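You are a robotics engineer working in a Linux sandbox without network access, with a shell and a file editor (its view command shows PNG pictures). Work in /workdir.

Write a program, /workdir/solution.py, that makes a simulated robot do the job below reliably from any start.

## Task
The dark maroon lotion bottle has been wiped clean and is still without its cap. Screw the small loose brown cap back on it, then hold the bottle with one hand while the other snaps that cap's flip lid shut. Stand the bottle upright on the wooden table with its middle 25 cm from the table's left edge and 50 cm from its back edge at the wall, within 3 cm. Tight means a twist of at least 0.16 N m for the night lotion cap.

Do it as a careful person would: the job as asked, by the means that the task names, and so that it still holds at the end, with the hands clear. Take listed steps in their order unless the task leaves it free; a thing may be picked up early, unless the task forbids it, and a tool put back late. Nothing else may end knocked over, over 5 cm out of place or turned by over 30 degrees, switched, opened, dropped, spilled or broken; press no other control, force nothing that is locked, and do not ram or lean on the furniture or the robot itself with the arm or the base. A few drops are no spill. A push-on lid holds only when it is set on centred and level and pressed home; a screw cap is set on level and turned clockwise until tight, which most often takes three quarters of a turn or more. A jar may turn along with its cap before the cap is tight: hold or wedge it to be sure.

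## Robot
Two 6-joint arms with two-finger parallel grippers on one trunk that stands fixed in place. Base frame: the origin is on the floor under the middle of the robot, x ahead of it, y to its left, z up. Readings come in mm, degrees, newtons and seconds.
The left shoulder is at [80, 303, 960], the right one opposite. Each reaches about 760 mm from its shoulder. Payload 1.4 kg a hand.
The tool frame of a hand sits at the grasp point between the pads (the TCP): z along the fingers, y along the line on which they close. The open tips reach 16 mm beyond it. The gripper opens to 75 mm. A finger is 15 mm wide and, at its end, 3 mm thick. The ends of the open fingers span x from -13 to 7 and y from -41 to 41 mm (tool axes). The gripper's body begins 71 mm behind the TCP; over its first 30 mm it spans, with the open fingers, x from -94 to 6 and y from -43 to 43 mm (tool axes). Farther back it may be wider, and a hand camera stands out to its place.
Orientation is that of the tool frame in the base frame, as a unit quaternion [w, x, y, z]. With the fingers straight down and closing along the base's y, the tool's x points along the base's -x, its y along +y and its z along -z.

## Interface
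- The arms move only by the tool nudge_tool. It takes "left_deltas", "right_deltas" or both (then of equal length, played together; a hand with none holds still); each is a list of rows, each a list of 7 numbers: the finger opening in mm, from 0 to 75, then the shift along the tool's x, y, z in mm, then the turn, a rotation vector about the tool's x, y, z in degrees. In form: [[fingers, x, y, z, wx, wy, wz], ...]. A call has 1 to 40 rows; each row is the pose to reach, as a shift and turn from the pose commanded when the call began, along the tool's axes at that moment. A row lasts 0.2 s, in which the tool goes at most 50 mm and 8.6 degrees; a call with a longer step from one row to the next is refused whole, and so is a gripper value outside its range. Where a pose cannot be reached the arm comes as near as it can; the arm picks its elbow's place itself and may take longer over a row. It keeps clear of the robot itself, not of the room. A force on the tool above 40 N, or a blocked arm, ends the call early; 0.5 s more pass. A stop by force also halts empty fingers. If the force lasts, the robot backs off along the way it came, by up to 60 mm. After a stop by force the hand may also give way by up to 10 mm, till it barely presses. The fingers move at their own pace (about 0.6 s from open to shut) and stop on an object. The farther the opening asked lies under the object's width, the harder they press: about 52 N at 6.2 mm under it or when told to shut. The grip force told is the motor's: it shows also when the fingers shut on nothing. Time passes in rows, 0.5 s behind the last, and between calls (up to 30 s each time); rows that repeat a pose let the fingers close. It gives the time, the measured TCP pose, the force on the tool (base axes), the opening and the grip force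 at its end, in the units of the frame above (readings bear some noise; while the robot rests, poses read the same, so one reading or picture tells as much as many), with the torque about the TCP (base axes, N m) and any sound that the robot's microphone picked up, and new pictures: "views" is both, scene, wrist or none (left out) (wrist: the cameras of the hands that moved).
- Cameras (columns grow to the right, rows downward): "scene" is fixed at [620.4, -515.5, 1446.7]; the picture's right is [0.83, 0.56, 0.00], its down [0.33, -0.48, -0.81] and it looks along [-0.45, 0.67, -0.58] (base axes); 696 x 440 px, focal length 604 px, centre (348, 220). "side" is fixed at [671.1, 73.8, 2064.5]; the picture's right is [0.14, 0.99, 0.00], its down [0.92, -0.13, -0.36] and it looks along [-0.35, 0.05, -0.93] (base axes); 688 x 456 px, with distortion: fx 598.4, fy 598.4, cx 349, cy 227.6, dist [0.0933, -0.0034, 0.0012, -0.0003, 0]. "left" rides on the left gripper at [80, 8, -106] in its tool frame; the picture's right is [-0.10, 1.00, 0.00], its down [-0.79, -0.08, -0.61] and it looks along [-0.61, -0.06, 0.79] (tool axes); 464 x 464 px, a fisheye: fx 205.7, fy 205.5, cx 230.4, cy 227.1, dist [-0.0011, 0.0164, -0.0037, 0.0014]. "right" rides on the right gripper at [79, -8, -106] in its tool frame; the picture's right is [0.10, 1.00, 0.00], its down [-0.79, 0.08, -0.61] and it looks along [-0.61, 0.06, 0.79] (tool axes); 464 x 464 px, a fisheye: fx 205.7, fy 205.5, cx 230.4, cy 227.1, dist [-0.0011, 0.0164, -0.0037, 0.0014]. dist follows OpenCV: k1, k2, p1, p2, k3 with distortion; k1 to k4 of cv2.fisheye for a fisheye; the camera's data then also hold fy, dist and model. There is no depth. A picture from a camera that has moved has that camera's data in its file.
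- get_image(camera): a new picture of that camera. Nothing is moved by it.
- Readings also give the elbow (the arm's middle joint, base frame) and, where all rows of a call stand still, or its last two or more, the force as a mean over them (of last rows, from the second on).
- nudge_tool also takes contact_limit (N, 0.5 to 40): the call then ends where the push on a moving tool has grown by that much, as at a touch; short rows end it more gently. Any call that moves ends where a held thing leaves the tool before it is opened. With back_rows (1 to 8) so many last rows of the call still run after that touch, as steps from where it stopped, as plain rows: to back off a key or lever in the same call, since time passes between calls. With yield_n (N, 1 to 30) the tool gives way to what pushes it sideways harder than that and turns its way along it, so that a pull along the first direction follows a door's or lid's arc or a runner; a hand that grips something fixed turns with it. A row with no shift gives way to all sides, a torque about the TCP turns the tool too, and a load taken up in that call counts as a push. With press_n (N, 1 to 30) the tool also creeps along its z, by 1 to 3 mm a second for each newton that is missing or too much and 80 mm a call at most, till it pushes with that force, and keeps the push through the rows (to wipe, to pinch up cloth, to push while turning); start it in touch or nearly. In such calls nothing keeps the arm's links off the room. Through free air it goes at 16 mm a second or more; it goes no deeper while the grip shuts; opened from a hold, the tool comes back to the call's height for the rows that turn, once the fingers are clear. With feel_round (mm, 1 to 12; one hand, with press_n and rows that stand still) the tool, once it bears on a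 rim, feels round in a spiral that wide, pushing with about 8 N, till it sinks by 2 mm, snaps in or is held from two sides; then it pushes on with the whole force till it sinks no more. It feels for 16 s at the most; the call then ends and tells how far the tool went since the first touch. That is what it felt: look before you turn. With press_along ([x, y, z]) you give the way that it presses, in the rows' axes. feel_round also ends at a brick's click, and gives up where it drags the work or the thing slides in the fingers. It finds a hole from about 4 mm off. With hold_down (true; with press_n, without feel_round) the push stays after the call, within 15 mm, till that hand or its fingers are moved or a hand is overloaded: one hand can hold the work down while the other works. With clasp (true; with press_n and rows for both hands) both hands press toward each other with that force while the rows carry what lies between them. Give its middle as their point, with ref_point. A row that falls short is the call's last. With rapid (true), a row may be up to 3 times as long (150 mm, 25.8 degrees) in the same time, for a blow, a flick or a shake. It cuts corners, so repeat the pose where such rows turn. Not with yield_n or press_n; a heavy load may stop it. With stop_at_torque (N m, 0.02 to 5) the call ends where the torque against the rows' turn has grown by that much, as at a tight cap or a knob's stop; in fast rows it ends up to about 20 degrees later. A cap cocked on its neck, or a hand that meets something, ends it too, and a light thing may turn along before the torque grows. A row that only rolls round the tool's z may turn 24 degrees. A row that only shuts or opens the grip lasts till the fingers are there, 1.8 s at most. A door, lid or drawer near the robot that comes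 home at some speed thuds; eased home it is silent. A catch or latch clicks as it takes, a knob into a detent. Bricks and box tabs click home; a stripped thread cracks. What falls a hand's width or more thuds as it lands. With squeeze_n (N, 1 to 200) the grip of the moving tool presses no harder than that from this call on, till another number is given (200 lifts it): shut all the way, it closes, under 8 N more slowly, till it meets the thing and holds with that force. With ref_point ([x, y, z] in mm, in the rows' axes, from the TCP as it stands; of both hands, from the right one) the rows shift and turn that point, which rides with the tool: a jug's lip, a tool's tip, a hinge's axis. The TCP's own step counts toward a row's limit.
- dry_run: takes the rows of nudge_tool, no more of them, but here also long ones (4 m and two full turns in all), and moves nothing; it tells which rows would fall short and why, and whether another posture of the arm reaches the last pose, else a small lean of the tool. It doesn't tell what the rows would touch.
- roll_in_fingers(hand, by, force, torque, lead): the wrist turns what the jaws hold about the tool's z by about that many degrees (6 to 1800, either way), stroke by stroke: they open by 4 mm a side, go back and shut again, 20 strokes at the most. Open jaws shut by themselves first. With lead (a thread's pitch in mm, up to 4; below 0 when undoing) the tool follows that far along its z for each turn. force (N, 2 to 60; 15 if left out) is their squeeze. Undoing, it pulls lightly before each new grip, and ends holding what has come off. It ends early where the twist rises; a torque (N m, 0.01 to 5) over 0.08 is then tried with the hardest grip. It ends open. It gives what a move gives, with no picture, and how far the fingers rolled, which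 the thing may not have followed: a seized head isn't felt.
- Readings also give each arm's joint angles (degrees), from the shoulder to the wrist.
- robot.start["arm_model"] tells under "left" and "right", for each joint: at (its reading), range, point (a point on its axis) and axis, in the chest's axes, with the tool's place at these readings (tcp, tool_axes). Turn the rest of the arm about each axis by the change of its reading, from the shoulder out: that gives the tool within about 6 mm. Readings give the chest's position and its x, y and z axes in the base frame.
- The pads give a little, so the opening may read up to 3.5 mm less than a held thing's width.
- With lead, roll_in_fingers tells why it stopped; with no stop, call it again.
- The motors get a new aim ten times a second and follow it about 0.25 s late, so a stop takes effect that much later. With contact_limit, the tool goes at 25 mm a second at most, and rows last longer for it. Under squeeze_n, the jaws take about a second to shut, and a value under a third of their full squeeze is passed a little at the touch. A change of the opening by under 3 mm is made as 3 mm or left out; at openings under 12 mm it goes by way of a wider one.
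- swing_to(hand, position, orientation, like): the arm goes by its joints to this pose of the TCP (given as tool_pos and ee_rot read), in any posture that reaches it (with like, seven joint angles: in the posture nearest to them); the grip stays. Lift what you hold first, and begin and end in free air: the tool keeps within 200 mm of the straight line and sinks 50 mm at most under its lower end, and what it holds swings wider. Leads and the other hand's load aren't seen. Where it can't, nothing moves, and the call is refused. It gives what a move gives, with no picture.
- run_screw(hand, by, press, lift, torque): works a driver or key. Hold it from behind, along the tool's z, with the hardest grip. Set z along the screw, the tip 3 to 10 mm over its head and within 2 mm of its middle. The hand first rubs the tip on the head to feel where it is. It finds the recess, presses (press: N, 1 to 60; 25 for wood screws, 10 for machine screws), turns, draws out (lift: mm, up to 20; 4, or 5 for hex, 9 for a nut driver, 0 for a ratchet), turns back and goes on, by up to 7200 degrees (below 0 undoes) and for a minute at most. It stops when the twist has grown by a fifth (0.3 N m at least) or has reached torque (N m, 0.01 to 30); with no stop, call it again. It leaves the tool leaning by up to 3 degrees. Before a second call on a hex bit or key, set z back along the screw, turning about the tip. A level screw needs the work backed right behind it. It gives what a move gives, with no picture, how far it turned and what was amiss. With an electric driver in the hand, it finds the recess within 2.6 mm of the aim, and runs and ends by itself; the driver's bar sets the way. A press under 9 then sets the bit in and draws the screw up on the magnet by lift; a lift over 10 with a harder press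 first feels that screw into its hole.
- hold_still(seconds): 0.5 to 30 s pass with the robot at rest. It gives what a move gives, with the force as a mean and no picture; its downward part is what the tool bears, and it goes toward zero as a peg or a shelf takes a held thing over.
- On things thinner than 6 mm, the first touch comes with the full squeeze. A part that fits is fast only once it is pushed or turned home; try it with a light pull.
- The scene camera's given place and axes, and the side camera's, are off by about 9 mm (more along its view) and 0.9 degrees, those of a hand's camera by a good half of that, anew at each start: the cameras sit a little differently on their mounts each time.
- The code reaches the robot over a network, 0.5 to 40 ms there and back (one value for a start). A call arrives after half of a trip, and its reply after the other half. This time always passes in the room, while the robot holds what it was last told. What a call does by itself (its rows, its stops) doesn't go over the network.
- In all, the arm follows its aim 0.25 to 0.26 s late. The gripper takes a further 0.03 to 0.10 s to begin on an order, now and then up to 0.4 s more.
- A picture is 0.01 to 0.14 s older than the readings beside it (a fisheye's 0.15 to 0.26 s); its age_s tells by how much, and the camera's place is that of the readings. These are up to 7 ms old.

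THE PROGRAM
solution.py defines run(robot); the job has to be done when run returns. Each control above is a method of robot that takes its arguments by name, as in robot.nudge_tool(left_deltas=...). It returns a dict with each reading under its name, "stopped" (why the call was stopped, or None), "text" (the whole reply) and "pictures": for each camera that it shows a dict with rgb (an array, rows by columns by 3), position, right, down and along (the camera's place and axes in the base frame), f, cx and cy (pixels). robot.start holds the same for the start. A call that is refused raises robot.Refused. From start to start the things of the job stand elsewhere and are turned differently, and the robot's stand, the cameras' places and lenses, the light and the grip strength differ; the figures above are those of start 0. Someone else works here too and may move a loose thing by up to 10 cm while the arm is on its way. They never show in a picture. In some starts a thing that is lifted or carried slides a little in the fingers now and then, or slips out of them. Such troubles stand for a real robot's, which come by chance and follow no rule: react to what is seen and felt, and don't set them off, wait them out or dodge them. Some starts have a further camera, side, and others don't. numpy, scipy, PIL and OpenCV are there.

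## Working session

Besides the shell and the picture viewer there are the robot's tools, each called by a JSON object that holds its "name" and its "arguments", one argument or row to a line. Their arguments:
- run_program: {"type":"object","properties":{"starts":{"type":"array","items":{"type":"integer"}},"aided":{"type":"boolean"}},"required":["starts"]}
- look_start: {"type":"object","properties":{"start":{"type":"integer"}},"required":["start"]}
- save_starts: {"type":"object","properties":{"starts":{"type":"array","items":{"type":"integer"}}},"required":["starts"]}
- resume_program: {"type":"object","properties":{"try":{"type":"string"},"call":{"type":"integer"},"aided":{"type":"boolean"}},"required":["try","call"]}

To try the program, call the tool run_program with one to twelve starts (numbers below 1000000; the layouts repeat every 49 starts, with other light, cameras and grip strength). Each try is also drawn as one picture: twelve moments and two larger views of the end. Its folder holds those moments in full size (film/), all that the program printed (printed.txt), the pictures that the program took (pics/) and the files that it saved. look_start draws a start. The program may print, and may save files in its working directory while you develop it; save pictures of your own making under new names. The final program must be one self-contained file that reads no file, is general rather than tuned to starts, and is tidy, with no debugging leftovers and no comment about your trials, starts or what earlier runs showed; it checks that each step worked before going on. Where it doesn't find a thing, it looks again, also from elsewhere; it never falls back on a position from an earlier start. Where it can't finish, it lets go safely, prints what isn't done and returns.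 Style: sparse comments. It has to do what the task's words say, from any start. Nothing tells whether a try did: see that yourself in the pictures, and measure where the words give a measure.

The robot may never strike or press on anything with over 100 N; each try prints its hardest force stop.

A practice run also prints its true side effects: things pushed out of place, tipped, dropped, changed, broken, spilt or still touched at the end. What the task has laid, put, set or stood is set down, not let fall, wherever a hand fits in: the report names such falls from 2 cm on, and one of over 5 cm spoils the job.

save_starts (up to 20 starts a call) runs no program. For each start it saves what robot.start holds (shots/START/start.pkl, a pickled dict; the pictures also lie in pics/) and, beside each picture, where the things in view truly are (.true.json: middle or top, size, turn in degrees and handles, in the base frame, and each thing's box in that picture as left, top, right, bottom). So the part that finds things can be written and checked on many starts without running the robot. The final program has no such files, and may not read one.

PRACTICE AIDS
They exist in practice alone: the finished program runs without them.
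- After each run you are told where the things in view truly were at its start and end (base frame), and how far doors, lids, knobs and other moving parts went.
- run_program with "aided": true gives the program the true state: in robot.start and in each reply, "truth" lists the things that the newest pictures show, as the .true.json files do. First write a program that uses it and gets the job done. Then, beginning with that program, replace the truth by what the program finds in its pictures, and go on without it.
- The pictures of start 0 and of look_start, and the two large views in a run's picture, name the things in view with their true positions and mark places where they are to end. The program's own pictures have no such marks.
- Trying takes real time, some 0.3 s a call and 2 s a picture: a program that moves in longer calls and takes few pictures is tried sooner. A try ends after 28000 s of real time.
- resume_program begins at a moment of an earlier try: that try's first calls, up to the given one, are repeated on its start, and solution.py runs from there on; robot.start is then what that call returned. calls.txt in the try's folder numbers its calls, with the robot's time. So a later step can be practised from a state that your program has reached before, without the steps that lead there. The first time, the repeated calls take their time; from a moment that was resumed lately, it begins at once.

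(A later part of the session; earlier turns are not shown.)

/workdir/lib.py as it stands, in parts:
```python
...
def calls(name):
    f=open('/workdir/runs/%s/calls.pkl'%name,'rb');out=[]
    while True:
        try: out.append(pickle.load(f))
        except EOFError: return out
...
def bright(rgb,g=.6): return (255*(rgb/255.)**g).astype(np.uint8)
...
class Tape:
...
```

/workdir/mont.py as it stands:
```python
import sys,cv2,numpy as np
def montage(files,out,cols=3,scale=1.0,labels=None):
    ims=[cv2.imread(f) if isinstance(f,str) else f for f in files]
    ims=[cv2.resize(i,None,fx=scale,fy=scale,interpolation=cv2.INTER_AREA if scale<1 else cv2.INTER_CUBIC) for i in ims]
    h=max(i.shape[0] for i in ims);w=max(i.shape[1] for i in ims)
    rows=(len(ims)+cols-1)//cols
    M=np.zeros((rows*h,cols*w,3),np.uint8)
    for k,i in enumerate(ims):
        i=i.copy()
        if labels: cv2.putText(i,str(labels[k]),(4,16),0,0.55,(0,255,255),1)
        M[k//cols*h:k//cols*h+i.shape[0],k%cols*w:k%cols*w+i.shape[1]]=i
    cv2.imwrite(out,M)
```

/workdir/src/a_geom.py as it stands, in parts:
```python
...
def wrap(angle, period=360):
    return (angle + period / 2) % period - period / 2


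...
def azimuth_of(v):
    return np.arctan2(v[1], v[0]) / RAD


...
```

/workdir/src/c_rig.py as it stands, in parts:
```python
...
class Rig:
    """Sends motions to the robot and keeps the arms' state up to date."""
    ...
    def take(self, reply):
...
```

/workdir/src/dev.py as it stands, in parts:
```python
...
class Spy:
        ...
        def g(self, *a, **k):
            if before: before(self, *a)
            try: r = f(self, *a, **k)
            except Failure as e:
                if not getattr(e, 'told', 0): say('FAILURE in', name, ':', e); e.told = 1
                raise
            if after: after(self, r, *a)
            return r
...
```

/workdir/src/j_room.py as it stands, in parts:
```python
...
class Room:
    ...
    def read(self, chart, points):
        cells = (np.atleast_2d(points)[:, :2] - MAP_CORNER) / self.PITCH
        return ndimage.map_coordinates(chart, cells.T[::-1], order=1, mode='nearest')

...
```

{"name": "run_program", "arguments": {
  "starts": [7,100,101,102,103,106,107,108],
  "aided": true
}}

```text
start 7: the program ran to its end; ended at 306 s after 234 calls; force stops 0; side effects: none; picture: runs/021_start7/film.png
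truly, at the start (base frame, mm): night lotion bottle middle [670.0, -96.0, 815.0], turned 73.0 degrees; night lotion flip lid middle [489.0, 0.0, 783.0], turned to 100.0 degrees (shut 0.0, open 150.0); wooden table top [547.0, -280.0, 750.0], turned -90.0 degrees; night lotion cap middle [468.0, 0.0, 759.0], turned -90.0 degrees; crumpled wet wipe middle [594.0, -326.0, 762.0], its own corners [[528.0, -287.0, 778.0], [560.0, -363.0, 753.0], [630.0, -380.0, 770.0], [619.0, -283.0, 753.0]], 54% lying open
truly, at the end (base frame, mm): night lotion bottle middle [546.0, 104.0, 815.0], turned 157.0 degrees; night lotion flip lid middle [546.0, 103.0, 893.0], turned to -0.0 degrees (shut 0.0, open 150.0); wooden table top [547.0, -280.0, 750.0], turned -90.0 degrees; crumpled wet wipe middle [594.0, -326.0, 762.0], its own corners [[528.0, -287.0, 778.0], [560.0, -363.0, 753.0], [630.0, -380.0, 770.0], [619.0, -283.0, 753.0]], 54% lying open; night lotion cap middle [546.0, 104.0, 880.0], turned -35.0 degrees; fresh wet wipe middle [639.0, -441.0, 760.0], its own corners [[564.0, -423.0, 760.0], [564.0, -460.0, 760.0], [714.0, -460.0, 760.0], [714.0, -422.0, 760.0]], 65% lying open; pack of wet wipes middle [640.0, -442.0, 759.0]; plastic basket middle [673.0, -394.0, 788.0], turned -90.0 degrees
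truly, parts that move: night lotion flip lid turns from 0 (shut) to 150 (open) degrees: 100 at the start, -0 to 100.3 on the way, -0 at the end; elbow rub flip lid turns from 0 (shut) to 150 (open) degrees: -0 at the start, -0 to -0 on the way, -0 at the end; hand lotion flip lid turns from 0 (shut) to 150 (open) degrees: -0 at the start, -0 to -0 on the way, -0 at the end; foot talc flip lid turns from 0 (shut) to 150 (open) degrees: -0 at the start, -0 to -0 on the way, -0 at the end
Trouble: the cap is not seen as it was left on the neck
Done.

start 100: the program ran to its end; ended at 309 s after 245 calls; force stops 0; side effects: none; picture: runs/021_start100/film.png
truly, at the start (base frame, mm): night lotion bottle middle [383.0, -47.0, 815.0], turned -172.0 degrees; night lotion flip lid middle [371.0, 42.0, 783.0], turned to 100.0 degrees (shut 0.0, open 150.0); wooden table top [547.0, -280.0, 750.0], turned -90.0 degrees; night lotion cap middle [350.0, 42.0, 759.0], turned -90.0 degrees; crumpled wet wipe middle [594.0, -326.0, 762.0], its own corners [[528.0, -287.0, 778.0], [560.0, -363.0, 753.0], [630.0, -380.0, 770.0], [619.0, -283.0, 753.0]], 54% lying open
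truly, at the end (base frame, mm): night lotion bottle middle [536.0, 104.0, 815.0], turned 159.0 degrees; night lotion flip lid middle [536.0, 104.0, 893.0], turned to -0.0 degrees (shut 0.0, open 150.0); wooden table top [547.0, -280.0, 750.0], turned -90.0 degrees; crumpled wet wipe middle [594.0, -326.0, 762.0], its own corners [[528.0, -287.0, 778.0], [560.0, -363.0, 753.0], [630.0, -380.0, 770.0], [619.0, -283.0, 753.0]], 54% lying open; night lotion cap middle [536.0, 104.0, 880.0], turned -35.0 degrees; fresh wet wipe middle [639.0, -441.0, 760.0], its own corners [[564.0, -423.0, 760.0], [564.0, -460.0, 760.0], [714.0, -460.0, 760.0], [714.0, -422.0, 760.0]], 65% lying open; pack of wet wipes middle [640.0, -442.0, 759.0]
truly, parts that move: night lotion flip lid turns from 0 (shut) to 150 (open) degrees: 100 at the start, -0 to 100.3 on the way, -0 at the end; elbow rub flip lid turns from 0 (shut) to 150 (open) degrees: -0 at the start, -0 to -0 on the way, -0 at the end; hand lotion flip lid turns from 0 (shut) to 150 (open) degrees: -0 at the start, -0 to -0 on the way, -0 at the end; foot talc flip lid turns from 0 (shut) to 150 (open) degrees: -0 at the start, -0 to -0 on the way, -0 at the end
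Done.

start 101: the program ran to its end; ended at 341 s after 274 calls; force stops 0; side effects: none; picture: runs/021_start101/film.png
truly, at the start (base frame, mm): night lotion bottle middle [434.0, -64.0, 815.0], turned -174.0 degrees; night lotion flip lid middle [385.0, 110.0, 783.0], turned to 100.0 degrees (shut 0.0, open 150.0); wooden table top [401.0, -302.0, 750.0], turned -135.0 degrees; night lotion cap middle [370.0, 125.0, 759.0], turned -135.0 degrees; crumpled wet wipe middle [402.0, -368.0, 762.0], its own corners [[383.0, -294.0, 778.0], [352.0, -370.0, 753.0], [389.0, -431.0, 770.0], [450.0, -355.0, 753.0]], 54% lying open; foot talc flip lid middle [612.0, -306.0, 862.0], turned to -0.0 degrees (shut 0.0, open 150.0); foot talc cap middle [612.0, -306.0, 849.0], turned -138.0 degrees; hand lotion flip lid middle [658.0, -246.0, 880.0], turned to -0.0 degrees (shut 0.0, open 150.0); hand lotion cap middle [658.0, -247.0, 868.0], turned -135.0 degrees; foot talc bottle middle [612.0, -306.0, 800.0], turned -138.0 degrees; elbow rub flip lid middle [704.0, -179.0, 893.0], turned to -0.0 degrees (shut 0.0, open 150.0); elbow rub cap middle [704.0, -179.0, 880.0], turned -139.0 degrees; hand lotion bottle middle [658.0, -247.0, 809.0], turned -135.0 degrees; plastic basket middle [410.0, -471.0, 788.0], turned -135.0 degrees; elbow rub bottle middle [704.0, -179.0, 815.0], turned -139.0 degrees; fresh wet wipe middle [353.0, -481.0, 760.0], its own corners [[313.0, -415.0, 760.0], [286.0, -442.0, 760.0], [392.0, -547.0, 760.0], [419.0, -521.0, 760.0]], 65% lying open
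truly, at the end (base frame, mm): night lotion bottle middle [661.0, -28.0, 815.0], turned 151.0 degrees; night lotion flip lid middle [661.0, -28.0, 893.0], turned to -0.0 degrees (shut 0.0, open 150.0); wooden table top [401.0, -302.0, 750.0], turned -135.0 degrees; fresh wet wipe middle [353.0, -481.0, 760.0], its own corners [[313.0, -415.0, 760.0], [286.0, -442.0, 760.0], [392.0, -547.0, 760.0], [419.0, -521.0, 760.0]], 65% lying open; pack of wet wipes middle [352.0, -482.0, 759.0]; crumpled wet wipe middle [402.0, -368.0, 762.0], its own corners [[383.0, -294.0, 778.0], [352.0, -370.0, 753.0], [389.0, -431.0, 770.0], [450.0, -355.0, 753.0]], 54% lying open; plastic basket middle [410.0, -471.0, 788.0], turned -135.0 degrees; folded wet wipe middle [487.0, -444.0, 755.0], its own corners [[490.0, -394.0, 753.0], [490.0, -393.0, 753.0], [489.0, -395.0, 754.0], [491.0, -395.0, 754.0]], 27% lying open; foot talc flip lid middle [612.0, -306.0, 862.0], turned to -0.0 degrees (shut 0.0, open 150.0); foot talc cap middle [612.0, -306.0, 849.0], turned -138.0 degrees; dish cloth middle [71.0, -626.0, 751.0], its own corners [[74.0, -489.0, 751.0], [-62.0, -618.0, 751.0], [66.0, -756.0, 751.0], [203.0, -627.0, 751.0]], 100% lying open; spray bottle trigger middle [129.0, -759.0, 975.0], turned to -0.0 degrees (shut 0.0, open 20.0); foot talc bottle middle [612.0, -306.0, 800.0], turned -138.0 degrees; aloe gel flip lid middle [304.0, -799.0, 893.0], turned to -0.0 degrees (shut 0.0, open 150.0); aloe gel cap middle [304.0, -799.0, 880.0], turned -143.0 degrees; hand lotion flip lid middle [658.0, -246.0, 880.0], turned to -0.0 degrees (shut 0.0, open 150.0)
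truly, parts that move: night lotion flip lid turns from 0 (shut) to 150 (open) degrees: 100 at the start, -0 to 100.3 on the way, -0 at the end; foot talc flip lid turns from 0 (shut) to 150 (open) degrees: -0 at the start, -0 to -0 on the way, -0 at the end; hand lotion flip lid turns from 0 (shut) to 150 (open) degrees: -0 at the start, -0 to -0 on the way, -0 at the end; elbow rub flip lid turns from 0 (shut) to 150 (open) degrees: -0 at the start, -0 to -0 on the way, -0 at the end; aloe gel flip lid turns from 0 (shut) to 150 (open) degrees: -0 at the start, -0 to -0 on the way, -0 at the end; spray bottle trigger turns from 0 (shut) to 20 (open) degrees: -0 at the start, -0 to -0 on the way, -0 at the end
Trouble: the cap is not seen as it was left on the neck
Done.

start 102: the program ran to its end; ended at 334 s after 270 calls; force stops 0; side effects: none; picture: runs/021_start102/film.png
truly, at the start (base frame, mm): night lotion bottle middle [494.0, 63.0, 815.0], turned 1.0 degrees; night lotion flip lid middle [321.0, 155.0, 783.0], turned to 100.0 degrees (shut 0.0, open 150.0); wooden table top [497.0, -280.0, 750.0], turned -90.0 degrees; night lotion cap middle [300.0, 155.0, 759.0], turned -90.0 degrees
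truly, at the end (base frame, mm): night lotion bottle middle [482.0, 102.0, 815.0], turned -28.0 degrees; night lotion flip lid middle [482.0, 102.0, 893.0], turned to -0.0 degrees (shut 0.0, open 150.0); wooden table top [497.0, -280.0, 750.0], turned -90.0 degrees; crumpled wet wipe middle [544.0, -326.0, 762.0], its own corners [[478.0, -287.0, 778.0], [510.0, -363.0, 753.0], [580.0, -380.0, 770.0], [569.0, -283.0, 753.0]], 54% lying open; night lotion cap middle [482.0, 102.0, 881.0], turned -34.0 degrees; fresh wet wipe middle [589.0, -441.0, 760.0], its own corners [[514.0, -423.0, 760.0], [514.0, -460.0, 760.0], [664.0, -460.0, 760.0], [664.0, -422.0, 760.0]], 65% lying open; pack of wet wipes middle [590.0, -442.0, 759.0]; plastic basket middle [623.0, -394.0, 788.0], turned -90.0 degrees; folded wet wipe middle [658.0, -320.0, 755.0], its own corners [[625.0, -282.0, 753.0], [624.0, -282.0, 753.0], [625.0, -283.0, 754.0], [626.0, -283.0, 754.0]], 27% lying open
truly, parts that move: night lotion flip lid turns from 0 (shut) to 150 (open) degrees: 100 at the start, -0 to 100.3 on the way, -0 at the end; elbow rub flip lid turns from 0 (shut) to 150 (open) degrees: -0 at the start, -0 to -0 on the way, -0 at the end; hand lotion flip lid turns from 0 (shut) to 150 (open) degrees: -0 at the start, -0 to -0 on the way, -0 at the end; foot talc flip lid turns from 0 (shut) to 150 (open) degrees: -0 at the start, -0 to -0 on the way, -0 at the end
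Trouble: the cap is not seen as it was left on the neck
Done.

start 103: the program ran to its end; ended at 190 s after 110 calls; force stops 0; side effects: none; picture: runs/021_start103/film.png
truly, at the start (base frame, mm): night lotion bottle middle [445.0, -116.0, 815.0], turned 123.0 degrees; night lotion flip lid middle [414.0, 50.0, 783.0], turned to 100.0 degrees (shut 0.0, open 150.0); wooden table top [497.0, -230.0, 750.0], turned -90.0 degrees; night lotion cap middle [393.0, 50.0, 759.0], turned -90.0 degrees; dish cloth middle [493.0, -692.0, 751.0], its own corners [[398.0, -593.0, 751.0], [393.0, -781.0, 751.0], [581.0, -788.0, 751.0], [587.0, -600.0, 751.0]], 100% lying open; fresh wet wipe middle [589.0, -391.0, 760.0], its own corners [[514.0, -373.0, 760.0], [514.0, -410.0, 760.0], [664.0, -410.0, 760.0], [664.0, -372.0, 760.0]], 65% lying open; pack of wet wipes middle [590.0, -392.0, 759.0]; crumpled wet wipe middle [544.0, -276.0, 762.0], its own corners [[478.0, -237.0, 778.0], [510.0, -313.0, 753.0], [580.0, -330.0, 770.0], [569.0, -233.0, 753.0]], 54% lying open; plastic basket middle [623.0, -344.0, 788.0], turned -90.0 degrees
truly, at the end (base frame, mm): night lotion bottle middle [445.0, -116.0, 815.0], turned 123.0 degrees; night lotion flip lid middle [462.0, 220.0, 783.0], turned to 100.0 degrees (shut 0.0, open 150.0); wooden table top [497.0, -230.0, 750.0], turned -90.0 degrees; night lotion cap middle [444.0, 229.0, 759.0], turned -118.0 degrees; crumpled wet wipe middle [544.0, -276.0, 762.0], its own corners [[478.0, -237.0, 778.0], [510.0, -313.0, 753.0], [580.0, -330.0, 770.0], [569.0, -233.0, 753.0]], 54% lying open; fresh wet wipe middle [589.0, -391.0, 760.0], its own corners [[514.0, -373.0, 760.0], [514.0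, -410.0, 760.0], [664.0, -410.0, 760.0], [664.0, -372.0, 760.0]], 65% lying open; pack of wet wipes middle [590.0, -392.0, 759.0]; plastic basket middle [623.0, -344.0, 788.0], turned -90.0 degrees; dish cloth middle [493.0, -692.0, 751.0], its own corners [[398.0, -593.0, 751.0], [393.0, -781.0, 751.0], [581.0, -788.0, 751.0], [587.0, -600.0, 751.0]], 100% lying open
truly, parts that move: night lotion flip lid turns from 0 (shut) to 150 (open) degrees: 100 at the start, 100 to 100 on the way, 100 at the end; elbow rub flip lid turns from 0 (shut) to 150 (open) degrees: -0 at the start, -0 to -0 on the way, -0 at the end; hand lotion flip lid turns from 0 (shut) to 150 (open) degrees: -0 at the start, -0 to -0 on the way, -0 at the end; foot talc flip lid turns from 0 (shut) to 150 (open) degrees: -0 at the start, -0 to -0 on the way, -0 at the end
Trouble: the right hand cannot reach its aim
Trouble: the bottle is no longer in sight
Trouble: the bottle is no longer in sight
Trouble: the bottle is no longer in sight
Trouble: the bottle is no longer in sight
Trouble: the bottle is no longer in sight
Not done: screwing the cap on; snapping the lid shut; standing the bottle in its place

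start 106: the program ran to its end; ended at 143 s after 83 calls; force stops 0; side effects: none; picture: runs/021_start106/film.png
truly, at the start (base frame, mm): night lotion bottle middle [262.0, -98.0, 815.0], turned 55.0 degrees; night lotion flip lid middle [289.0, 50.0, 783.0], turned to 100.0 degrees (shut 0.0, open 150.0); wooden table top [498.0, -230.0, 750.0], turned -90.0 degrees; night lotion cap middle [268.0, 50.0, 759.0], turned -90.0 degrees; crumpled wet wipe middle [544.0, -276.0, 762.0], its own corners [[478.0, -237.0, 778.0], [510.0, -313.0, 753.0], [580.0, -330.0, 770.0], [569.0, -233.0, 753.0]], 54% lying open; elbow rub flip lid middle [719.0, 71.0, 893.0], turned to -0.0 degrees (shut 0.0, open 150.0); elbow rub cap middle [719.0, 71.0, 880.0], turned -94.0 degrees
truly, at the end (base frame, mm): night lotion bottle middle [262.0, -98.0, 815.0], turned 55.0 degrees; night lotion flip lid middle [289.0, 50.0, 783.0], turned to 100.0 degrees (shut 0.0, open 150.0); wooden table top [498.0, -230.0, 750.0], turned -90.0 degrees; crumpled wet wipe middle [544.0, -276.0, 762.0], its own corners [[478.0, -237.0, 778.0], [510.0, -313.0, 753.0], [580.0, -330.0, 770.0], [569.0, -233.0, 753.0]], 54% lying open; fresh wet wipe middle [590.0, -391.0, 760.0], its own corners [[514.0, -372.0, 760.0], [515.0, -410.0, 760.0], [665.0, -410.0, 760.0], [664.0, -372.0, 760.0]], 65% lying open; pack of wet wipes middle [590.0, -392.0, 759.0]; plastic basket middle [623.0, -343.0, 788.0], turned -90.0 degrees; night lotion cap middle [268.0, 50.0, 759.0], turned -90.0 degrees; dish cloth middle [493.0, -692.0, 751.0], its own corners [[398.0, -593.0, 751.0], [393.0, -781.0, 751.0], [581.0, -788.0, 751.0], [587.0, -600.0, 751.0]], 100% lying open
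truly, parts that move: night lotion flip lid turns from 0 (shut) to 150 (open) degrees: 100 at the start, 100 to 100 on the way, 100 at the end; elbow rub flip lid turns from 0 (shut) to 150 (open) degrees: -0 at the start, -0 to -0 on the way, -0 at the end; hand lotion flip lid turns from 0 (shut) to 150 (open) degrees: -0 at the start, -0 to -0 on the way, -0 at the end; foot talc flip lid turns from 0 (shut) to 150 (open) degrees: -0 at the start, -0 to -0 on the way, -0 at the end
Trouble: the cap has moved
Trouble: the cap has moved
Trouble: the cap has moved
Trouble: the cap has moved
Trouble: the cap has moved
Trouble: the cap has moved
Not done: screwing the cap on; snapping the lid shut; standing the bottle in its place

start 107: the program ran to its end; ended at 293 s after 229 calls; force stops 0; side effects: none; picture: runs/021_start107/film.png
truly, at the start (base frame, mm): night lotion bottle middle [377.0, -98.0, 815.0], turned -148.0 degrees; night lotion flip lid middle [360.0, 0.0, 783.0], turned to 100.0 degrees (shut 0.0, open 150.0); wooden table top [597.0, -280.0, 750.0], turned -90.0 degrees; night lotion cap middle [339.0, 0.0, 759.0], turned -90.0 degrees
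truly, at the end (base frame, mm): night lotion bottle middle [414.0, 99.0, 815.0], turned 160.0 degrees; night lotion flip lid middle [419.0, 119.0, 905.0], turned to 100.4 degrees (shut 0.0, open 150.0); wooden table top [597.0, -280.0, 750.0], turned -90.0 degrees; night lotion cap middle [414.0, 99.0, 881.0], turned -13.0 degrees; crumpled wet wipe middle [644.0, -326.0, 762.0], its own corners [[578.0, -287.0, 778.0], [610.0, -363.0, 753.0], [680.0, -380.0, 770.0], [669.0, -283.0, 753.0]], 54% lying open
truly, parts that move: night lotion flip lid turns from 0 (shut) to 150 (open) degrees: 100 at the start, 100 to 100.4 on the way, 100.4 at the end; elbow rub flip lid turns from 0 (shut) to 150 (open) degrees: -0 at the start, -0 to -0 on the way, -0 at the end; hand lotion flip lid turns from 0 (shut) to 150 (open) degrees: -0 at the start, -0 to -0 on the way, -0 at the end; foot talc flip lid turns from 0 (shut) to 150 (open) degrees: -0 at the start, -0 to -0 on the way, -0 at the end
Trouble: the cap is not seen as it was left on the neck
Trouble: the cap is not seen as it was left on the neck
Trouble: the left hand cannot reach its aim
Trouble: the left hand cannot reach its aim
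Trouble: the left hand cannot reach its aim
Trouble: the left hand cannot reach its aim
Not done: snapping the lid shut; standing the bottle in its place

start 108: the program ran to its end; ended at 370 s after 256 calls; force stops 0; side effects: none; picture: runs/021_start108/film.png
truly, at the start (base frame, mm): night lotion bottle middle [504.0, 47.0, 815.0], turned -56.0 degrees; night lotion flip lid middle [421.0, 143.0, 783.0], turned to 100.0 degrees (shut 0.0, open 150.0); wooden table top [597.0, -330.0, 750.0], turned -90.0 degrees; night lotion cap middle [400.0, 143.0, 759.0], turned -90.0 degrees
truly, at the end (base frame, mm): night lotion bottle middle [398.0, 109.0, 815.0], turned -15.0 degrees; night lotion flip lid middle [413.0, 134.0, 895.0], turned to 150.0 degrees (shut 0.0, open 150.0); wooden table top [597.0, -330.0, 750.0], turned -90.0 degrees; night lotion cap middle [398.0, 109.0, 880.0], turned -32.0 degrees; crumpled wet wipe middle [644.0, -376.0, 762.0], its own corners [[578.0, -337.0, 778.0], [610.0, -413.0, 753.0], [680.0, -430.0, 770.0], [669.0, -333.0, 753.0]], 54% lying open
truly, parts that move: night lotion flip lid turns from 0 (shut) to 150 (open) degrees: 100 at the start, 100 to 150 on the way, 150 at the end; elbow rub flip lid turns from 0 (shut) to 150 (open) degrees: -0 at the start, -0 to -0 on the way, -0 at the end; hand lotion flip lid turns from 0 (shut) to 150 (open) degrees: -0 at the start, -0 to -0 on the way, -0 at the end; foot talc flip lid turns from 0 (shut) to 150 (open) degrees: -0 at the start, -0 to -0 on the way, -0 at the end
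Trouble: the cap is not seen as it was left on the neck
Trouble: the bottle is no longer in sight
Trouble: the bottle is no longer in sight
Trouble: the bottle is no longer in sight
Trouble: the bottle is no longer in sight
Trouble: the bottle cannot be taken where it stands
Not done: snapping the lid shut; standing the bottle in its place
```

```bash
cd /workdir; for s in 103 106; do echo == $s; cut -c1-170 runs/021_start$s/log.txt | head -32; done
```

```text
== 103
[30 40] map le 0.91 ri 0.87 sc 0.80 si 1.00 le 0.76 le 0.72 le 0.87 ri 0.79 ri 0.79 ri 0.87 [4, 4]
[30 40]    search bottle 1.54
[30 40]    spot bottle 1.54 (451.9 -115.4 750.0 y127 t0.0) T(445 -116 750 y123 t0)
[30 40]    search cap 1.69
[30 40]    spot cap 1.69 (400.0 49.8 750.0 y0 t0.0) T(393 50 750 y0 t0)
[30 40] goal [503.9 150.4 750. ] [500. 150. 750.]
[30 40] work (395.0 90.0 750.0 y-24 t0.0)
[30 40] screw_cap
[30 40] ready_cap
[30 40] withdraw
[30 40] take left cap az0 p90 w28
[33 55]    spot cap 1.62 (399.3 49.7 750.0 y0 t0.0) T(393 50 750 y0 t0)
[33 55]    spot bottle 1.55 (451.9 -115.9 750.0 y125 t0.0) T(445 -116 750 y123 t0)
[36 58]    spot cap 1.55 (399.5 49.9 750.0 y-0 t0.0) T(393 50 750 y0 t0)
[39 61]    spot cap 1.39 (400.0 50.1 750.0 y-1 t0.0) T(393 50 750 y0 t0)
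[42 63]    inspect [-0.4  0.4 -0.3 -0.1 -0.   0.6] g 29.40 (400.3 51.6 750.3 y-1 t0.1) T(393 52 750 y-1 t1)
[42 63]    grip 29.40 vs plan [-2.2  0.4  0.6  0.1  0.1  1.2]
[42 63] bring left (450.0 230.0 750.0 y-30 t0.0)
[48 70]    inspect [ 0.1 -0.1 -0.3 -0.1 -0.4  0.1] g 29.40 (447.9 231.4 767.7 y-30 t0.7) T(442 231 767 y-29 t1)
[50 72] let_go
[55 77]    spot cap 1.29 (450.4 229.5 750.0 y-29 t0.0) T(444 229 750 y-28 t0)
[56 80] hold_bottle
[56 80] take right bottle az-180 p21u w34
[59 87]    spot bottle 1.55 (451.5 -115.2 750.0 y123 t0.0) T(445 -116 750 y123 t0)
[59 87] FAILURE in close_in : the right hand cannot reach its aim
[59 87] recover
[59 87] withdraw
[59 87] withdraw
[61 93] screw_cap
[61 93] ready_cap
[61 93] hold_bottle
[61 93] take right bottle az-180 p60u w34
== 106
[30 41] map le 0.85 ri 0.87 sc 0.89 si 1.00 le 0.70 le 0.70 le 0.83 ri 0.83 ri 0.74 ri 0.82 [4, 4]
[30 41]    search bottle 1.50
[30 41]    spot bottle 1.50 (259.1 -96.5 750.0 y56 t0.0) T(262 -98 750 y55 t0)
[30 41]    search cap 1.18
[30 41]    spot cap 1.18 (263.9 51.8 750.0 y-0 t0.0) T(268 50 750 y0 t0)
[30 41] goal [481.9 152.1 750. ] [501. 150. 750.]
[30 41] work (405.0 90.0 750.0 y-20 t0.0)
[30 41] screw_cap
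[30 41] ready_cap
[30 41] withdraw
[30 41] take left cap az-180 p75u w28
[33 58]    spot cap 1.26 (263.2 51.2 750.0 y-0 t0.0) T(268 50 750 y0 t0)
[33 58]    spot bottle 1.59 (258.3 -96.2 750.0 y55 t0.0) T(262 -98 750 y55 t0)
[36 60]    spot cap 1.12 (263.5 54.0 750.0 y-7 t0.0) T(268 50 750 y0 t0)
[39 63]    search cap 1.22
[39 63]    spot cap 1.22 (254.2 -198.0 750.0 y-128 t0.0) T(268 50 750 y0 t0)
[39 63] FAILURE in close_in : the cap has moved
[39 63] recover
[39 63] withdraw
[42 71] withdraw
[42 71] screw_cap
[42 71] ready_cap
[42 71] withdraw
[42 71] take right cap az-30 p75u w28
[45 76]    search cap 1.35
[45 76]    spot cap 1.35 (264.1 51.1 750.0 y1 t0.0) T(268 50 750 y0 t0)
[45 76] FAILURE in take : the cap has moved
[45 76] recover
[45 76] withdraw
[45 76] withdraw
[48 82] screw_cap
[48 82] ready_cap
```

```bash
cd /workdir; for s in 7 100 101 102 107 108; do echo == $s; grep -E "map|goal|sight cap|FAIL|neck|\|" runs/021_start$s/log.txt | cut -c1-150 | head -16; done
```

```text
== 7
[30 42] map le 0.82 ri 0.89 sc 0.89 si 1.00 le 0.78 le 0.69 le 0.89 ri 0.81 ri 0.78 ri 0.94 [4, 4]
[30 42] goal [544.1 105.  750. ] [550. 100. 750.]
[114 154]    neck 1.39 (402.8 89.8 750.6 y158 t0.0) T(408 87 750 y158 t0) cap (402.1 90.1 903.0 y55 t0.4) T(407 88 902 y56 t1)
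[119 158]    neck 1.32 (402.7 88.5 750.5 y158 t0.0) T(408 87 750 y158 t0) cap (402.8 90.2 885.2 y55 t0.3) T(407 88 884 y56 t1)
[123 162]    neck 1.43 (402.8 88.5 750.5 y159 t0.0) T(408 87 750 y158 t0) cap (402.2 88.7 882.2 y55 t0.4) T(407 87 881 y55 t1)
[152 198]    sight cap 1.26 (402.5 90.9 873.0 y-119 t0.0) T(406 88 873 y-126 t1)
[155 202]    sight cap 1.39 (401.8 90.6 873.0 y-119 t0.0) T(406 88 873 y-126 t1)
[186 235]    sight cap 0.00 (401.8 90.6 872.8 y61 t0.0) T(406 89 871 y53 t1)
[188 236] FAILURE in shut_lid : the cap is not seen as it was left on the neck
[195 250]    sight cap 1.61 (401.2 91.4 873.0 y52 t0.0) T(406 89 872 y53 t1)
[199 258]    | heard: click
[201 261] carry_to_goal
== 100
[30 40] map le 0.85 ri 0.88 sc 0.92 si 1.00 le 0.78 le 0.74 le 0.88 ri 0.82 ri 0.73 ri 0.94 [4, 3]
[30 40] goal [552.8 100.  750. ] [550. 100. 750.]
[120 153]    neck 1.31 (389.3 102.4 750.3 y160 t0.0) T(383 103 750 y160 t0) cap (389.3 103.3 903.6 y55 t0.1) T(382 104 903 y56 t1)
[125 157]    neck 1.36 (390.0 102.5 750.2 y160 t0.0) T(383 103 750 y160 t0) cap (388.8 102.5 882.5 y55 t0.5) T(381 103 882 y56 t2)
[129 160]    neck 1.32 (389.8 102.8 750.1 y160 t0.0) T(383 104 750 y160 t0) cap (389.9 103.0 883.6 y55 t0.3) T(382 103 883 y56 t3)
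[158 197]    sight cap 1.10 (389.9 100.9 873.0 y-123 t0.0) T(382 105 873 y-125 t1)
[161 200]    sight cap 1.49 (389.7 104.1 873.2 y-124 t0.0) T(382 105 873 y-125 t1)
[189 235]    sight cap 1.56 (389.7 103.8 872.1 y58 t0.0) T(382 104 871 y57 t1)
[192 238]    sight cap 1.73 (389.6 103.6 872.2 y58 t0.0) T(382 104 871 y57 t1)
[200 246]    sight cap 1.56 (391.1 102.8 871.7 y53 t0.0) T(384 103 871 y53 t0)
[204 255]    | heard: click
[206 258] carry_to_goal
== 101
[30 40] map le 0.77 ri 0.85 sc 1.00 si 0.89 le 0.90 le 0.81 le 0.92 ri 0.80 ri 0.77 ri 0.87 [4, 4]
[30 40] goal [671.6 -32.6 750. ] [671.8 -35.4 750. ]
[140 173]    neck 1.46 (395.0 89.5 749.9 y-26 t0.0) T(394 88 750 y155 t0) cap (395.2 88.3 902.6 y55 t0.4) T(394 88 902 y56 t1)
[145 176]    neck 1.43 (395.2 88.3 749.9 y-26 t0.0) T(394 88 750 y155 t0) cap (394.0 90.0 880.7 y55 t0.3) T(392 90 880 y56 t1)
[149 180]    neck 1.41 (395.2 88.4 749.8 y-26 t0.0) T(394 88 750 y155 t0) cap (395.0 87.5 886.3 y55 t0.2) T(393 87 886 y55 t0)
[153 184]    neck 1.39 (395.5 88.5 749.7 y-25 t0.0) T(394 88 750 y155 t0) cap (394.6 88.9 882.0 y55 t0.3) T(393 88 881 y56 t1)
[157 187]    neck 1.42 (395.2 88.1 749.6 y-26 t0.0) T(394 88 750 y155 t0) cap (395.9 88.6 884.8 y56 t0.1) T(394 88 884 y56 t1)
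[186 223]    sight cap 1.18 (394.3 89.3 873.2 y-119 t0.0) T(392 88 873 y-126 t1)
[189 226]    sight cap 1.14 (394.0 88.6 873.3 y-121 t0.0) T(392 88 873 y-126 t1)
[220 259]    sight cap 0.00 (394.0 88.6 871.1 y61 t0.0) T(393 87 871 y55 t1)
[222 260] FAILURE in shut_lid : the cap is not seen as it was left on the neck
[229 274]    sight cap 1.56 (394.7 88.8 871.5 y54 t0.0) T(393 87 871 y55 t1)
[233 283]    | heard: click
[235 286] carry_to_goal
== 102
[30 42] map le 0.86 ri 0.82 sc 0.93 si 1.00 le 0.76 le 0.75 le 0.83 ri 0.83 ri 0.75 ri 0.89 [4, 4]
[30 42] goal [488.9  99.1 750. ] [500. 100. 750.]
[134 169]    neck 1.43 (390.5 94.2 750.5 y-26 t0.0) T(391 93 750 y-24 t1) cap (391.0 91.4 903.2 y55 t0.3) T(391 91 903 y54 t0)
[139 173]    neck 1.28 (390.7 92.9 750.4 y-26 t0.0) T(391 93 750 y-24 t1) cap (390.5 94.0 884.7 y55 t0.1) T(390 94 884 y54 t1)
[143 176]    neck 1.37 (391.0 92.7 750.3 y-26 t0.0) T(391 93 750 y-24 t1) cap (390.8 94.5 882.6 y55 t0.3) T(390 95 882 y54 t1)
[147 180]    neck 1.39 (390.9 92.5 750.2 y-26 t0.0) T(391 93 750 y-24 t1) cap (391.2 91.9 885.3 y55 t0.3) T(391 92 885 y54 t1)
[175 215]    sight cap 1.16 (391.8 92.8 873.1 y-117 t0.0) T(390 93 873 y-124 t0)
[178 218]    sight cap 1.39 (391.1 92.8 873.1 y-120 t0.0) T(391 93 873 y-124 t0)
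[222 262]    sight cap 0.00 (391.1 92.8 871.3 y66 t0.0) T(390 93 872 y59 t1)
[224 264] FAILURE in shut_lid : the cap is not seen as it was left on the neck
[231 277]    sight cap 1.50 (390.1 92.7 872.6 y59 t0.0) T(390 93 872 y59 t1)
[235 286]    | heard: click
[237 289] carry_to_goal
== 107
[30 40] map le 0.89 ri 0.86 sc 0.97 si 1.00 le 0.84 le 0.73 le 0.85 ri 0.84 ri 0.81 ri 0.92 [4, 4]
[30 40] goal [588.4 106.6 750. ] [600. 100. 750.]
[123 159]    neck 1.31 (404.2 101.3 750.3 y-18 t0.0) T(412 98 750 y161 t0) cap (405.1 100.1 902.5 y55 t0.3) T(411 97 902 y55 t0)
[128 163]    neck 1.31 (404.3 100.9 750.2 y-18 t0.0) T(412 98 750 y161 t0) cap (404.7 100.6 886.2 y55 t0.3) T(411 97 886 y55 t1)
[157 200]    sight cap 1.29 (404.7 102.0 872.7 y-119 t0.0) T(411 98 873 y-126 t1)
[160 203]    sight cap 1.39 (404.6 102.4 872.8 y-121 t0.0) T(411 98 873 y-126 t1)
[204 246]    sight cap 0.00 (404.6 102.4 873.9 y84 t0.0) T(412 97 872 y77 t1)
[206 248] FAILURE in shut_lid : the cap is not seen as it was left on the neck
[213 263]    sight cap 0.00 (406.5 101.7 872.6 y64 t0.0) T(412 97 872 y77 t1)
[215 264] FAILURE in shut_lid : the cap is not seen as it was left on the neck
[220 272] FAILURE in go : the left hand has no free way
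[224 280] FAILURE in go : the left hand cannot reach its aim
[224 280] FAILURE in go : the left hand cannot reach its aim
[224 280] FAILURE in go : the left hand cannot reach its aim
[224 280] FAILURE in go : the left hand cannot reach its aim
== 108
[30 40] map le 0.81 ri 0.87 sc 0.94 si 1.00 le 0.82 le 0.77 le 0.86 ri 0.75 ri 0.76 ri 0.90 [4, 4]
[30 40] goal [581.1  45.3 750. ] [600.  50. 750.]
[120 151]    neck 1.27 (390.4 102.1 750.4 y-19 t0.0) T(400 106 750 y-18 t0) cap (391.7 99.8 903.0 y55 t0.4) T(400 104 902 y56 t1)
[125 154]    neck 1.30 (391.1 101.7 750.3 y-18 t0.0) T(400 106 750 y-18 t0) cap (390.4 101.9 883.1 y55 t0.3) T(399 107 882 y56 t3)
[154 191]    sight cap 1.25 (391.2 102.2 872.8 y-117 t0.0) T(399 106 873 y-124 t1)
[157 194]    sight cap 1.34 (390.8 102.5 872.9 y-117 t0.0) T(399 106 873 y-124 t1)
[187 226]    sight cap 0.00 (390.8 102.5 873.0 y60 t0.0) T(398 106 871 y52 t1)
[189 227] FAILURE in shut_lid : the cap is not seen as it was left on the neck
[194 235] FAILURE in go : the left hand has no free way
[201 248] FAILURE in find : the cap was not found standing on the table
[215 279] FAILURE in take : the bottle is no longer in sight
[226 302] FAILURE in take : the bottle is no longer in sight
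[237 329] FAILURE in take : the bottle is no longer in sight
[248 355] FAILURE in take : the bottle is no longer in sight
[256 370] FAILURE in hold_bottle : the bottle cannot be taken where it stands
```

```bash
cd /workdir; for s in 7 107 102; do grep -E "^.{0,12}stroke" runs/021_start$s/log.txt | cut -c1-600; done; python3 - <<'E'
from lib import *
def pic(run,n):
    C=calls(run); r=C[n][2]; return bright(list(r['pictures'].values())[0]['rgb'],.6)[...,::-1].copy()
ims=[pic('021_start7',186),pic('021_start100',200),pic('021_start106',39)]
L=open('runs/021_start103/log.txt').read().split('\n'); print('\n'.join(L[32:40]))
ims.append(pic('021_start103',64))
montage(ims,'v/a.png',4,.85)
E
```

```text
[130 170] stroke False 55:0.02/-5.9 45:0.07/-6.8 35:0.06/-6.6 25:0.10/-6.5 15:0.06/-6.4 5:0.06/-6.2 4:0.09/-6.4
[146 187] stroke False 3:0.06/-7.3 -6:0.09/-6.8 -16:0.06/-7.0 -26:0.06/-7.3 -36:0.05/-7.2 -47:0.06/-7.3 -56:0.06/-6.9 -66:0.02/-6.9 -76:0.03/-6.1 -87:0.04/-6.9 -96:0.08/-6.4 -106:0.07/-6.8 -117:0.07/-6.6 -127:0.04/-6.8 -127:0.09/-7.7
[180 229] stroke True -119:0.03/-8.4 -128:0.08/-8.4 -139:0.02/-8.3 -148:0.10/-8.4 -159:0.10/-8.5 -168:0.12/-8.4 -178:0.12/-8.7 172:0.05/-8.6 162:0.11/-8.5 152:0.13/-8.6 142:0.16/-8.4 132:0.20/-8.5 123:0.18/-7.5 113:0.21/-7.6 103:0.21/-7.7 93:0.21/-7.8 83:0.32/-7.9 81:0.35/-7.8 78:0.36/-7.8 75:0.42/-7.8 72:0.40/-8.6 69:0.48/-7.6 66:0.48/-7.9 63:0.59/-8.5 61:0.70/-7.7
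[135 172] stroke False 55:0.01/-1.7 45:0.06/-2.4 35:0.07/-6.7 25:0.09/-7.1 16:0.07/-7.1 5:0.05/-6.8 5:0.09/-7.3
[151 188] stroke False 5:0.10/-7.4 -5:0.06/-7.2 -15:0.10/-7.5 -25:0.11/-7.5 -35:0.07/-7.6 -45:0.10/-7.4 -55:0.11/-7.4 -65:0.07/-7.4 -75:0.10/-7.4 -85:0.07/-7.3 -95:0.10/-6.8 -105:0.11/-7.2 -115:0.07/-6.6 -125:0.09/-7.8 -126:0.07/-7.7
[198 241] stroke True -119:0.02/-7.6 -129:0.11/-7.5 -138:0.12/-7.6 -147:0.18/-7.8 -157:0.25/-7.7 -167:0.32/-7.8 -169:0.41/-8.1 -172:0.37/-8.0 -175:0.37/-8.0 -178:0.39/-8.1 179:0.36/-7.9 175:0.30/-8.0 166:0.40/-7.7 162:0.36/-7.9 160:0.31/-7.8 157:0.40/-7.8 154:0.44/-7.7 151:0.37/-7.9 147:0.26/-7.8 138:0.39/-7.8 135:0.31/-7.6 132:0.39/-7.6 129:0.40/-7.2 126:0.40/-7.5 123:0.39/-7.5 120:0.40/-8.0 117:0.40/-7.0 114:0.41/-7.8 111:0.45/-6.8 108:0.41/-7.3 105:0.45/-7.1 102:0.39/-6.7 99:0.43/-7.3 96:0.41/-6.5 93:0.45/-7.2 90:0.48/-6.2 88:0.58/-7.0 84:0.48/-6.3
[153 188] stroke False 55:0.03/-5.5 45:0.07/-5.7 35:0.10/-5.8 25:0.09/-6.2 15:0.09/-6.1 6:0.10/-5.9
[169 204] stroke False 6:0.08/-6.1 -4:0.08/-6.0 -14:0.03/-6.6 -24:0.03/-6.7 -34:0.05/-6.8 -44:0.09/-6.8 -54:0.06/-6.9 -64:0.12/-6.8 -74:0.09/-6.9 -84:0.07/-6.5 -94:0.06/-6.5 -103:0.08/-7.3 -114:0.05/-6.8 -124:0.09/-6.5 -124:0.06/-7.2
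[216 257] stroke True -117:0.00/-8.7 -127:0.09/-9.2 -136:0.09/-9.2 -146:0.17/-9.3 -156:0.19/-9.3 -165:0.25/-9.3 -175:0.27/-9.3 175:0.32/-9.3 173:0.37/-9.3 169:0.26/-9.4 160:0.31/-9.2 156:0.31/-9.3 153:0.37/-9.4 150:0.34/-9.4 148:0.40/-9.4 144:0.37/-9.4 141:0.27/-9.3 131:0.33/-8.9 128:0.33/-9.2 125:0.38/-9.1 122:0.33/-8.6 119:0.30/-9.1 109:0.33/-8.4 106:0.33/-8.9 103:0.37/-9.0 101:0.37/-8.9 97:0.38/-8.5 95:0.39/-8.9 92:0.40/-8.5 88:0.44/-8.9 86:0.42/-8.5 84:0.56/-8.8 81:0.56/-8.1 78:0.62/-8.9 75:0.65/-8.6 72:0.61/-8.4 69:0.67/-8.8 66:0.70/-8.9
[64 99]    search bottle 0.42
[64 99]    spot bottle 0.42 (451.5 -115.2 750.0 y123 t0.0) T(445 -116 750 y123 t0)
[64 99] FAILURE in take : the bottle is no longer in sight
[64 99] recover
[64 99] withdraw
[64 99] withdraw
[66 105] find
[71 111]    search bottle 1.56
```

View /workdir/v/a.png

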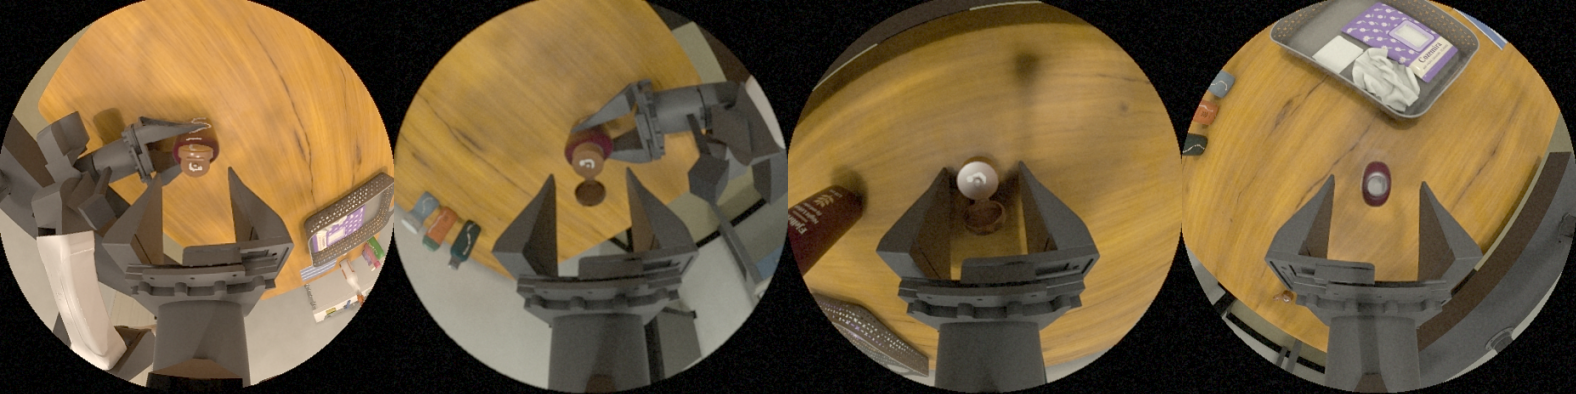

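```bash
cd /workdir; cat > t13.py <<'E'
from lib import *
run,a,b,k=sys.argv[1],int(sys.argv[2]),int(sys.argv[3]),int(sys.argv[4])
t=Tape(run);g=Rig(t);np.set_printoptions(precision=2)
for i,(n,kw,r) in enumerate(t.C):
    if 'left_tool_pos' in r: g.take(r)
    if a<=i<=b and (i-a)%k==0 and n=='nudge_tool':
        L,R=g.left,g.right
        print(i,'az%4.0f'%wrap(azimuth_of(L.read[:3,1])-90),L.read[:3,3].round(1),'F',L.force.round(0),'T',L.torque,'g%.1f'%L.grip,'| R',R.read[:3,3].round(1),'az%.1f'%azimuth_of(R.read[:3,2]),R.force.round(0),'%.2f'%R.torque[2])
E
python3 t13.py 021_start107 161 198 3; echo;python3 t13.py 021_start107 136 151 4; echo; python3 t13.py 021_start100 162 198 4
```

```text
161 az  63 [413.6  92.5 889. ] F [-1.  0.  2.] T [ 0.08  0.02 -0.02] g29.2 | R [411.2 100.3 828.4] az-19.2 [-1. -2.  1.] 0.00
164 az  34 [411.5  90.7 888. ] F [-3.  2.  1.] T [0.06 0.09 0.18] g29.2 | R [411.2 100.5 828.5] az-19.1 [-0. -3.  1.] -0.10
167 az  12 [411.1  91.1 887.1] F [-9.  5.  0.] T [-0.04 -0.16  0.41] g29.2 | R [411.4 100.7 828.6] az-19.2 [1. 3. 0.] -0.32
170 az   4 [410.9  90.9 887. ] F [0. 0. 3.] T [0.3  0.18 0.39] g29.2 | R [411.4 100.7 828.6] az-19.1 [-0.  3.  0.] -0.32
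173 az -13 [410.3  90.8 887. ] F [-7.  4.  2.] T [0.22 0.01 0.4 ] g29.2 | R [411.5 100.6 828.6] az-19.0 [1. 4. 1.] -0.33
176 az -21 [410.3  90.7 886.8] F [ 1. -1.  5.] T [0.24 0.   0.4 ] g29.2 | R [411.6 100.7 828.5] az-19.0 [0. 4. 0.] -0.33
179 az -31 [410.   90.7 886.7] F [-0.  1.  5.] T [0.1  0.   0.26] g29.2 | R [411.6 100.6 828.5] az-19.1 [0. 2. 0.] -0.21
182 az -47 [409.8  90.2 886.9] F [ 0. -1.  5.] T [ 0.14 -0.16  0.39] g29.2 | R [411.7 100.3 828.4] az-19.0 [0. 2. 0.] -0.32
185 az -56 [410.   90.1 887.1] F [ 4. -4.  4.] T [0.03 0.01 0.39] g29.2 | R [411.7 100.3 828.4] az-19.1 [-1.  3.  1.] -0.33
188 az -65 [409.7  89.9 886.8] F [ 1. -0.  4.] T [-0.03 -0.09  0.41] g29.2 | R [411.7 100.1 828.4] az-19.0 [1. 2. 2.] -0.38
191 az -73 [409.8  90.4 887.6] F [-1. -0.  3.] T [-0.04 -0.06  0.45] g29.2 | R [411.7 100.1 828.5] az-19.1 [1. 3. 2.] -0.32
194 az -83 [409.8  90.3 888.4] F [ 4. -2.  2.] T [-0.04  0.15  0.41] g29.2 | R [411.5 100.1 828.7] az-19.1 [-1.  2.  1.] -0.33
197 az -91 [409.9  90.5 888. ] F [ 5. -4.  6.] T [-0.05  0.01  0.58] g29.2 | R [411.7 100.1 828.7] az-19.2 [-0.  2.  1.] -0.47

140 az -23 [408.   90.1 889.4] F [-6.  4.  4.] T [0.03 0.03 0.11] g29.6 | R [410.4 100.4 828.7] az-19.0 [-2. -3.  2.] -0.02
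144 az -63 [408.2  91.  889.3] F [ 2. -1.  8.] T [-0.03  0.27  0.07] g29.6 | R [410.5 100.2 828.7] az-19.0 [-1. -3.  1.] -0.02
148 az-103 [409.1  92.  889.9] F [ 3. -2.  8.] T [0.01 0.51 0.11] g29.6 | R [410.4 100.3 828.7] az-19.1 [-1. -2.  2.] -0.02

162 az  57 [381.5 103.2 886.6] F [-0.  0.  1.] T [ 0.06  0.07 -0.01] g29.6 | R [383.7 102.1 832.7] az-19.7 [-1. -1.  0.] -0.02
166 az  18 [380.2 105.6 887.4] F [-2.  1.  2.] T [0.22 0.15 0.22] g29.6 | R [383.8 102.2 832.6] az-19.8 [ 0. -1.  1.] -0.17
170 az -21 [380.  108.2 887.6] F [-4.  2.  3.] T [0.06 0.07 0.22] g29.6 | R [383.7 102.  832.6] az-19.8 [ 0. -1.  1.] -0.14
174 az -62 [381.8 110.  888.1] F [ 0. -1.  1.] T [ 0.   -0.07  0.26] g29.6 | R [383.6 101.3 832.7] az-19.9 [ 0. -1.  0.] -0.20
178 az-101 [384.4 110.3 887.3] F [ 4. -2.  3.] T [-0.07 -0.07  0.28] g29.6 | R [383.6 101.1 832.8] az-19.8 [ 0. -1.  1.] -0.23
182 az-119 [384.1 110.6 886.7] F [3. 0. 2.] T [0.   0.06 0.5 ] g29.6 | R [383.3 101.2 833. ] az-19.8 [-1. -1.  1.] -0.37
186 az-121 [385.4 111.3 923.2] F [ 1. -0. -1.] T [-0.04 -0.04  0.01] g59.7 | R [383.5 101.2 833. ] az-19.8 [ 0. -1.  1.] -0.02
190 az  58 [381.4 105.9 885.1] F [-0. -0.  1.] T [-0.03  0.05 -0.05] g59.7 | R [383.5 101.2 833. ] az-19.9 [-1. -1.  1.] -0.03
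194 az  53 [383.3 104.2 886.6] F [-3.  1.  2.] T [0.17 0.05 0.75] g29.6 | R [383.8 100.7 832.4] az-19.9 [-0. -0.  1.] -0.62
198 az  53 [383.  106.5 922.5] F [ 4. -2.  1.] T [-0.04  0.03  0.03] g59.5 | R [383.7 100.7 832.4] az-19.9 [-1. -1.  1.] -0.01
```

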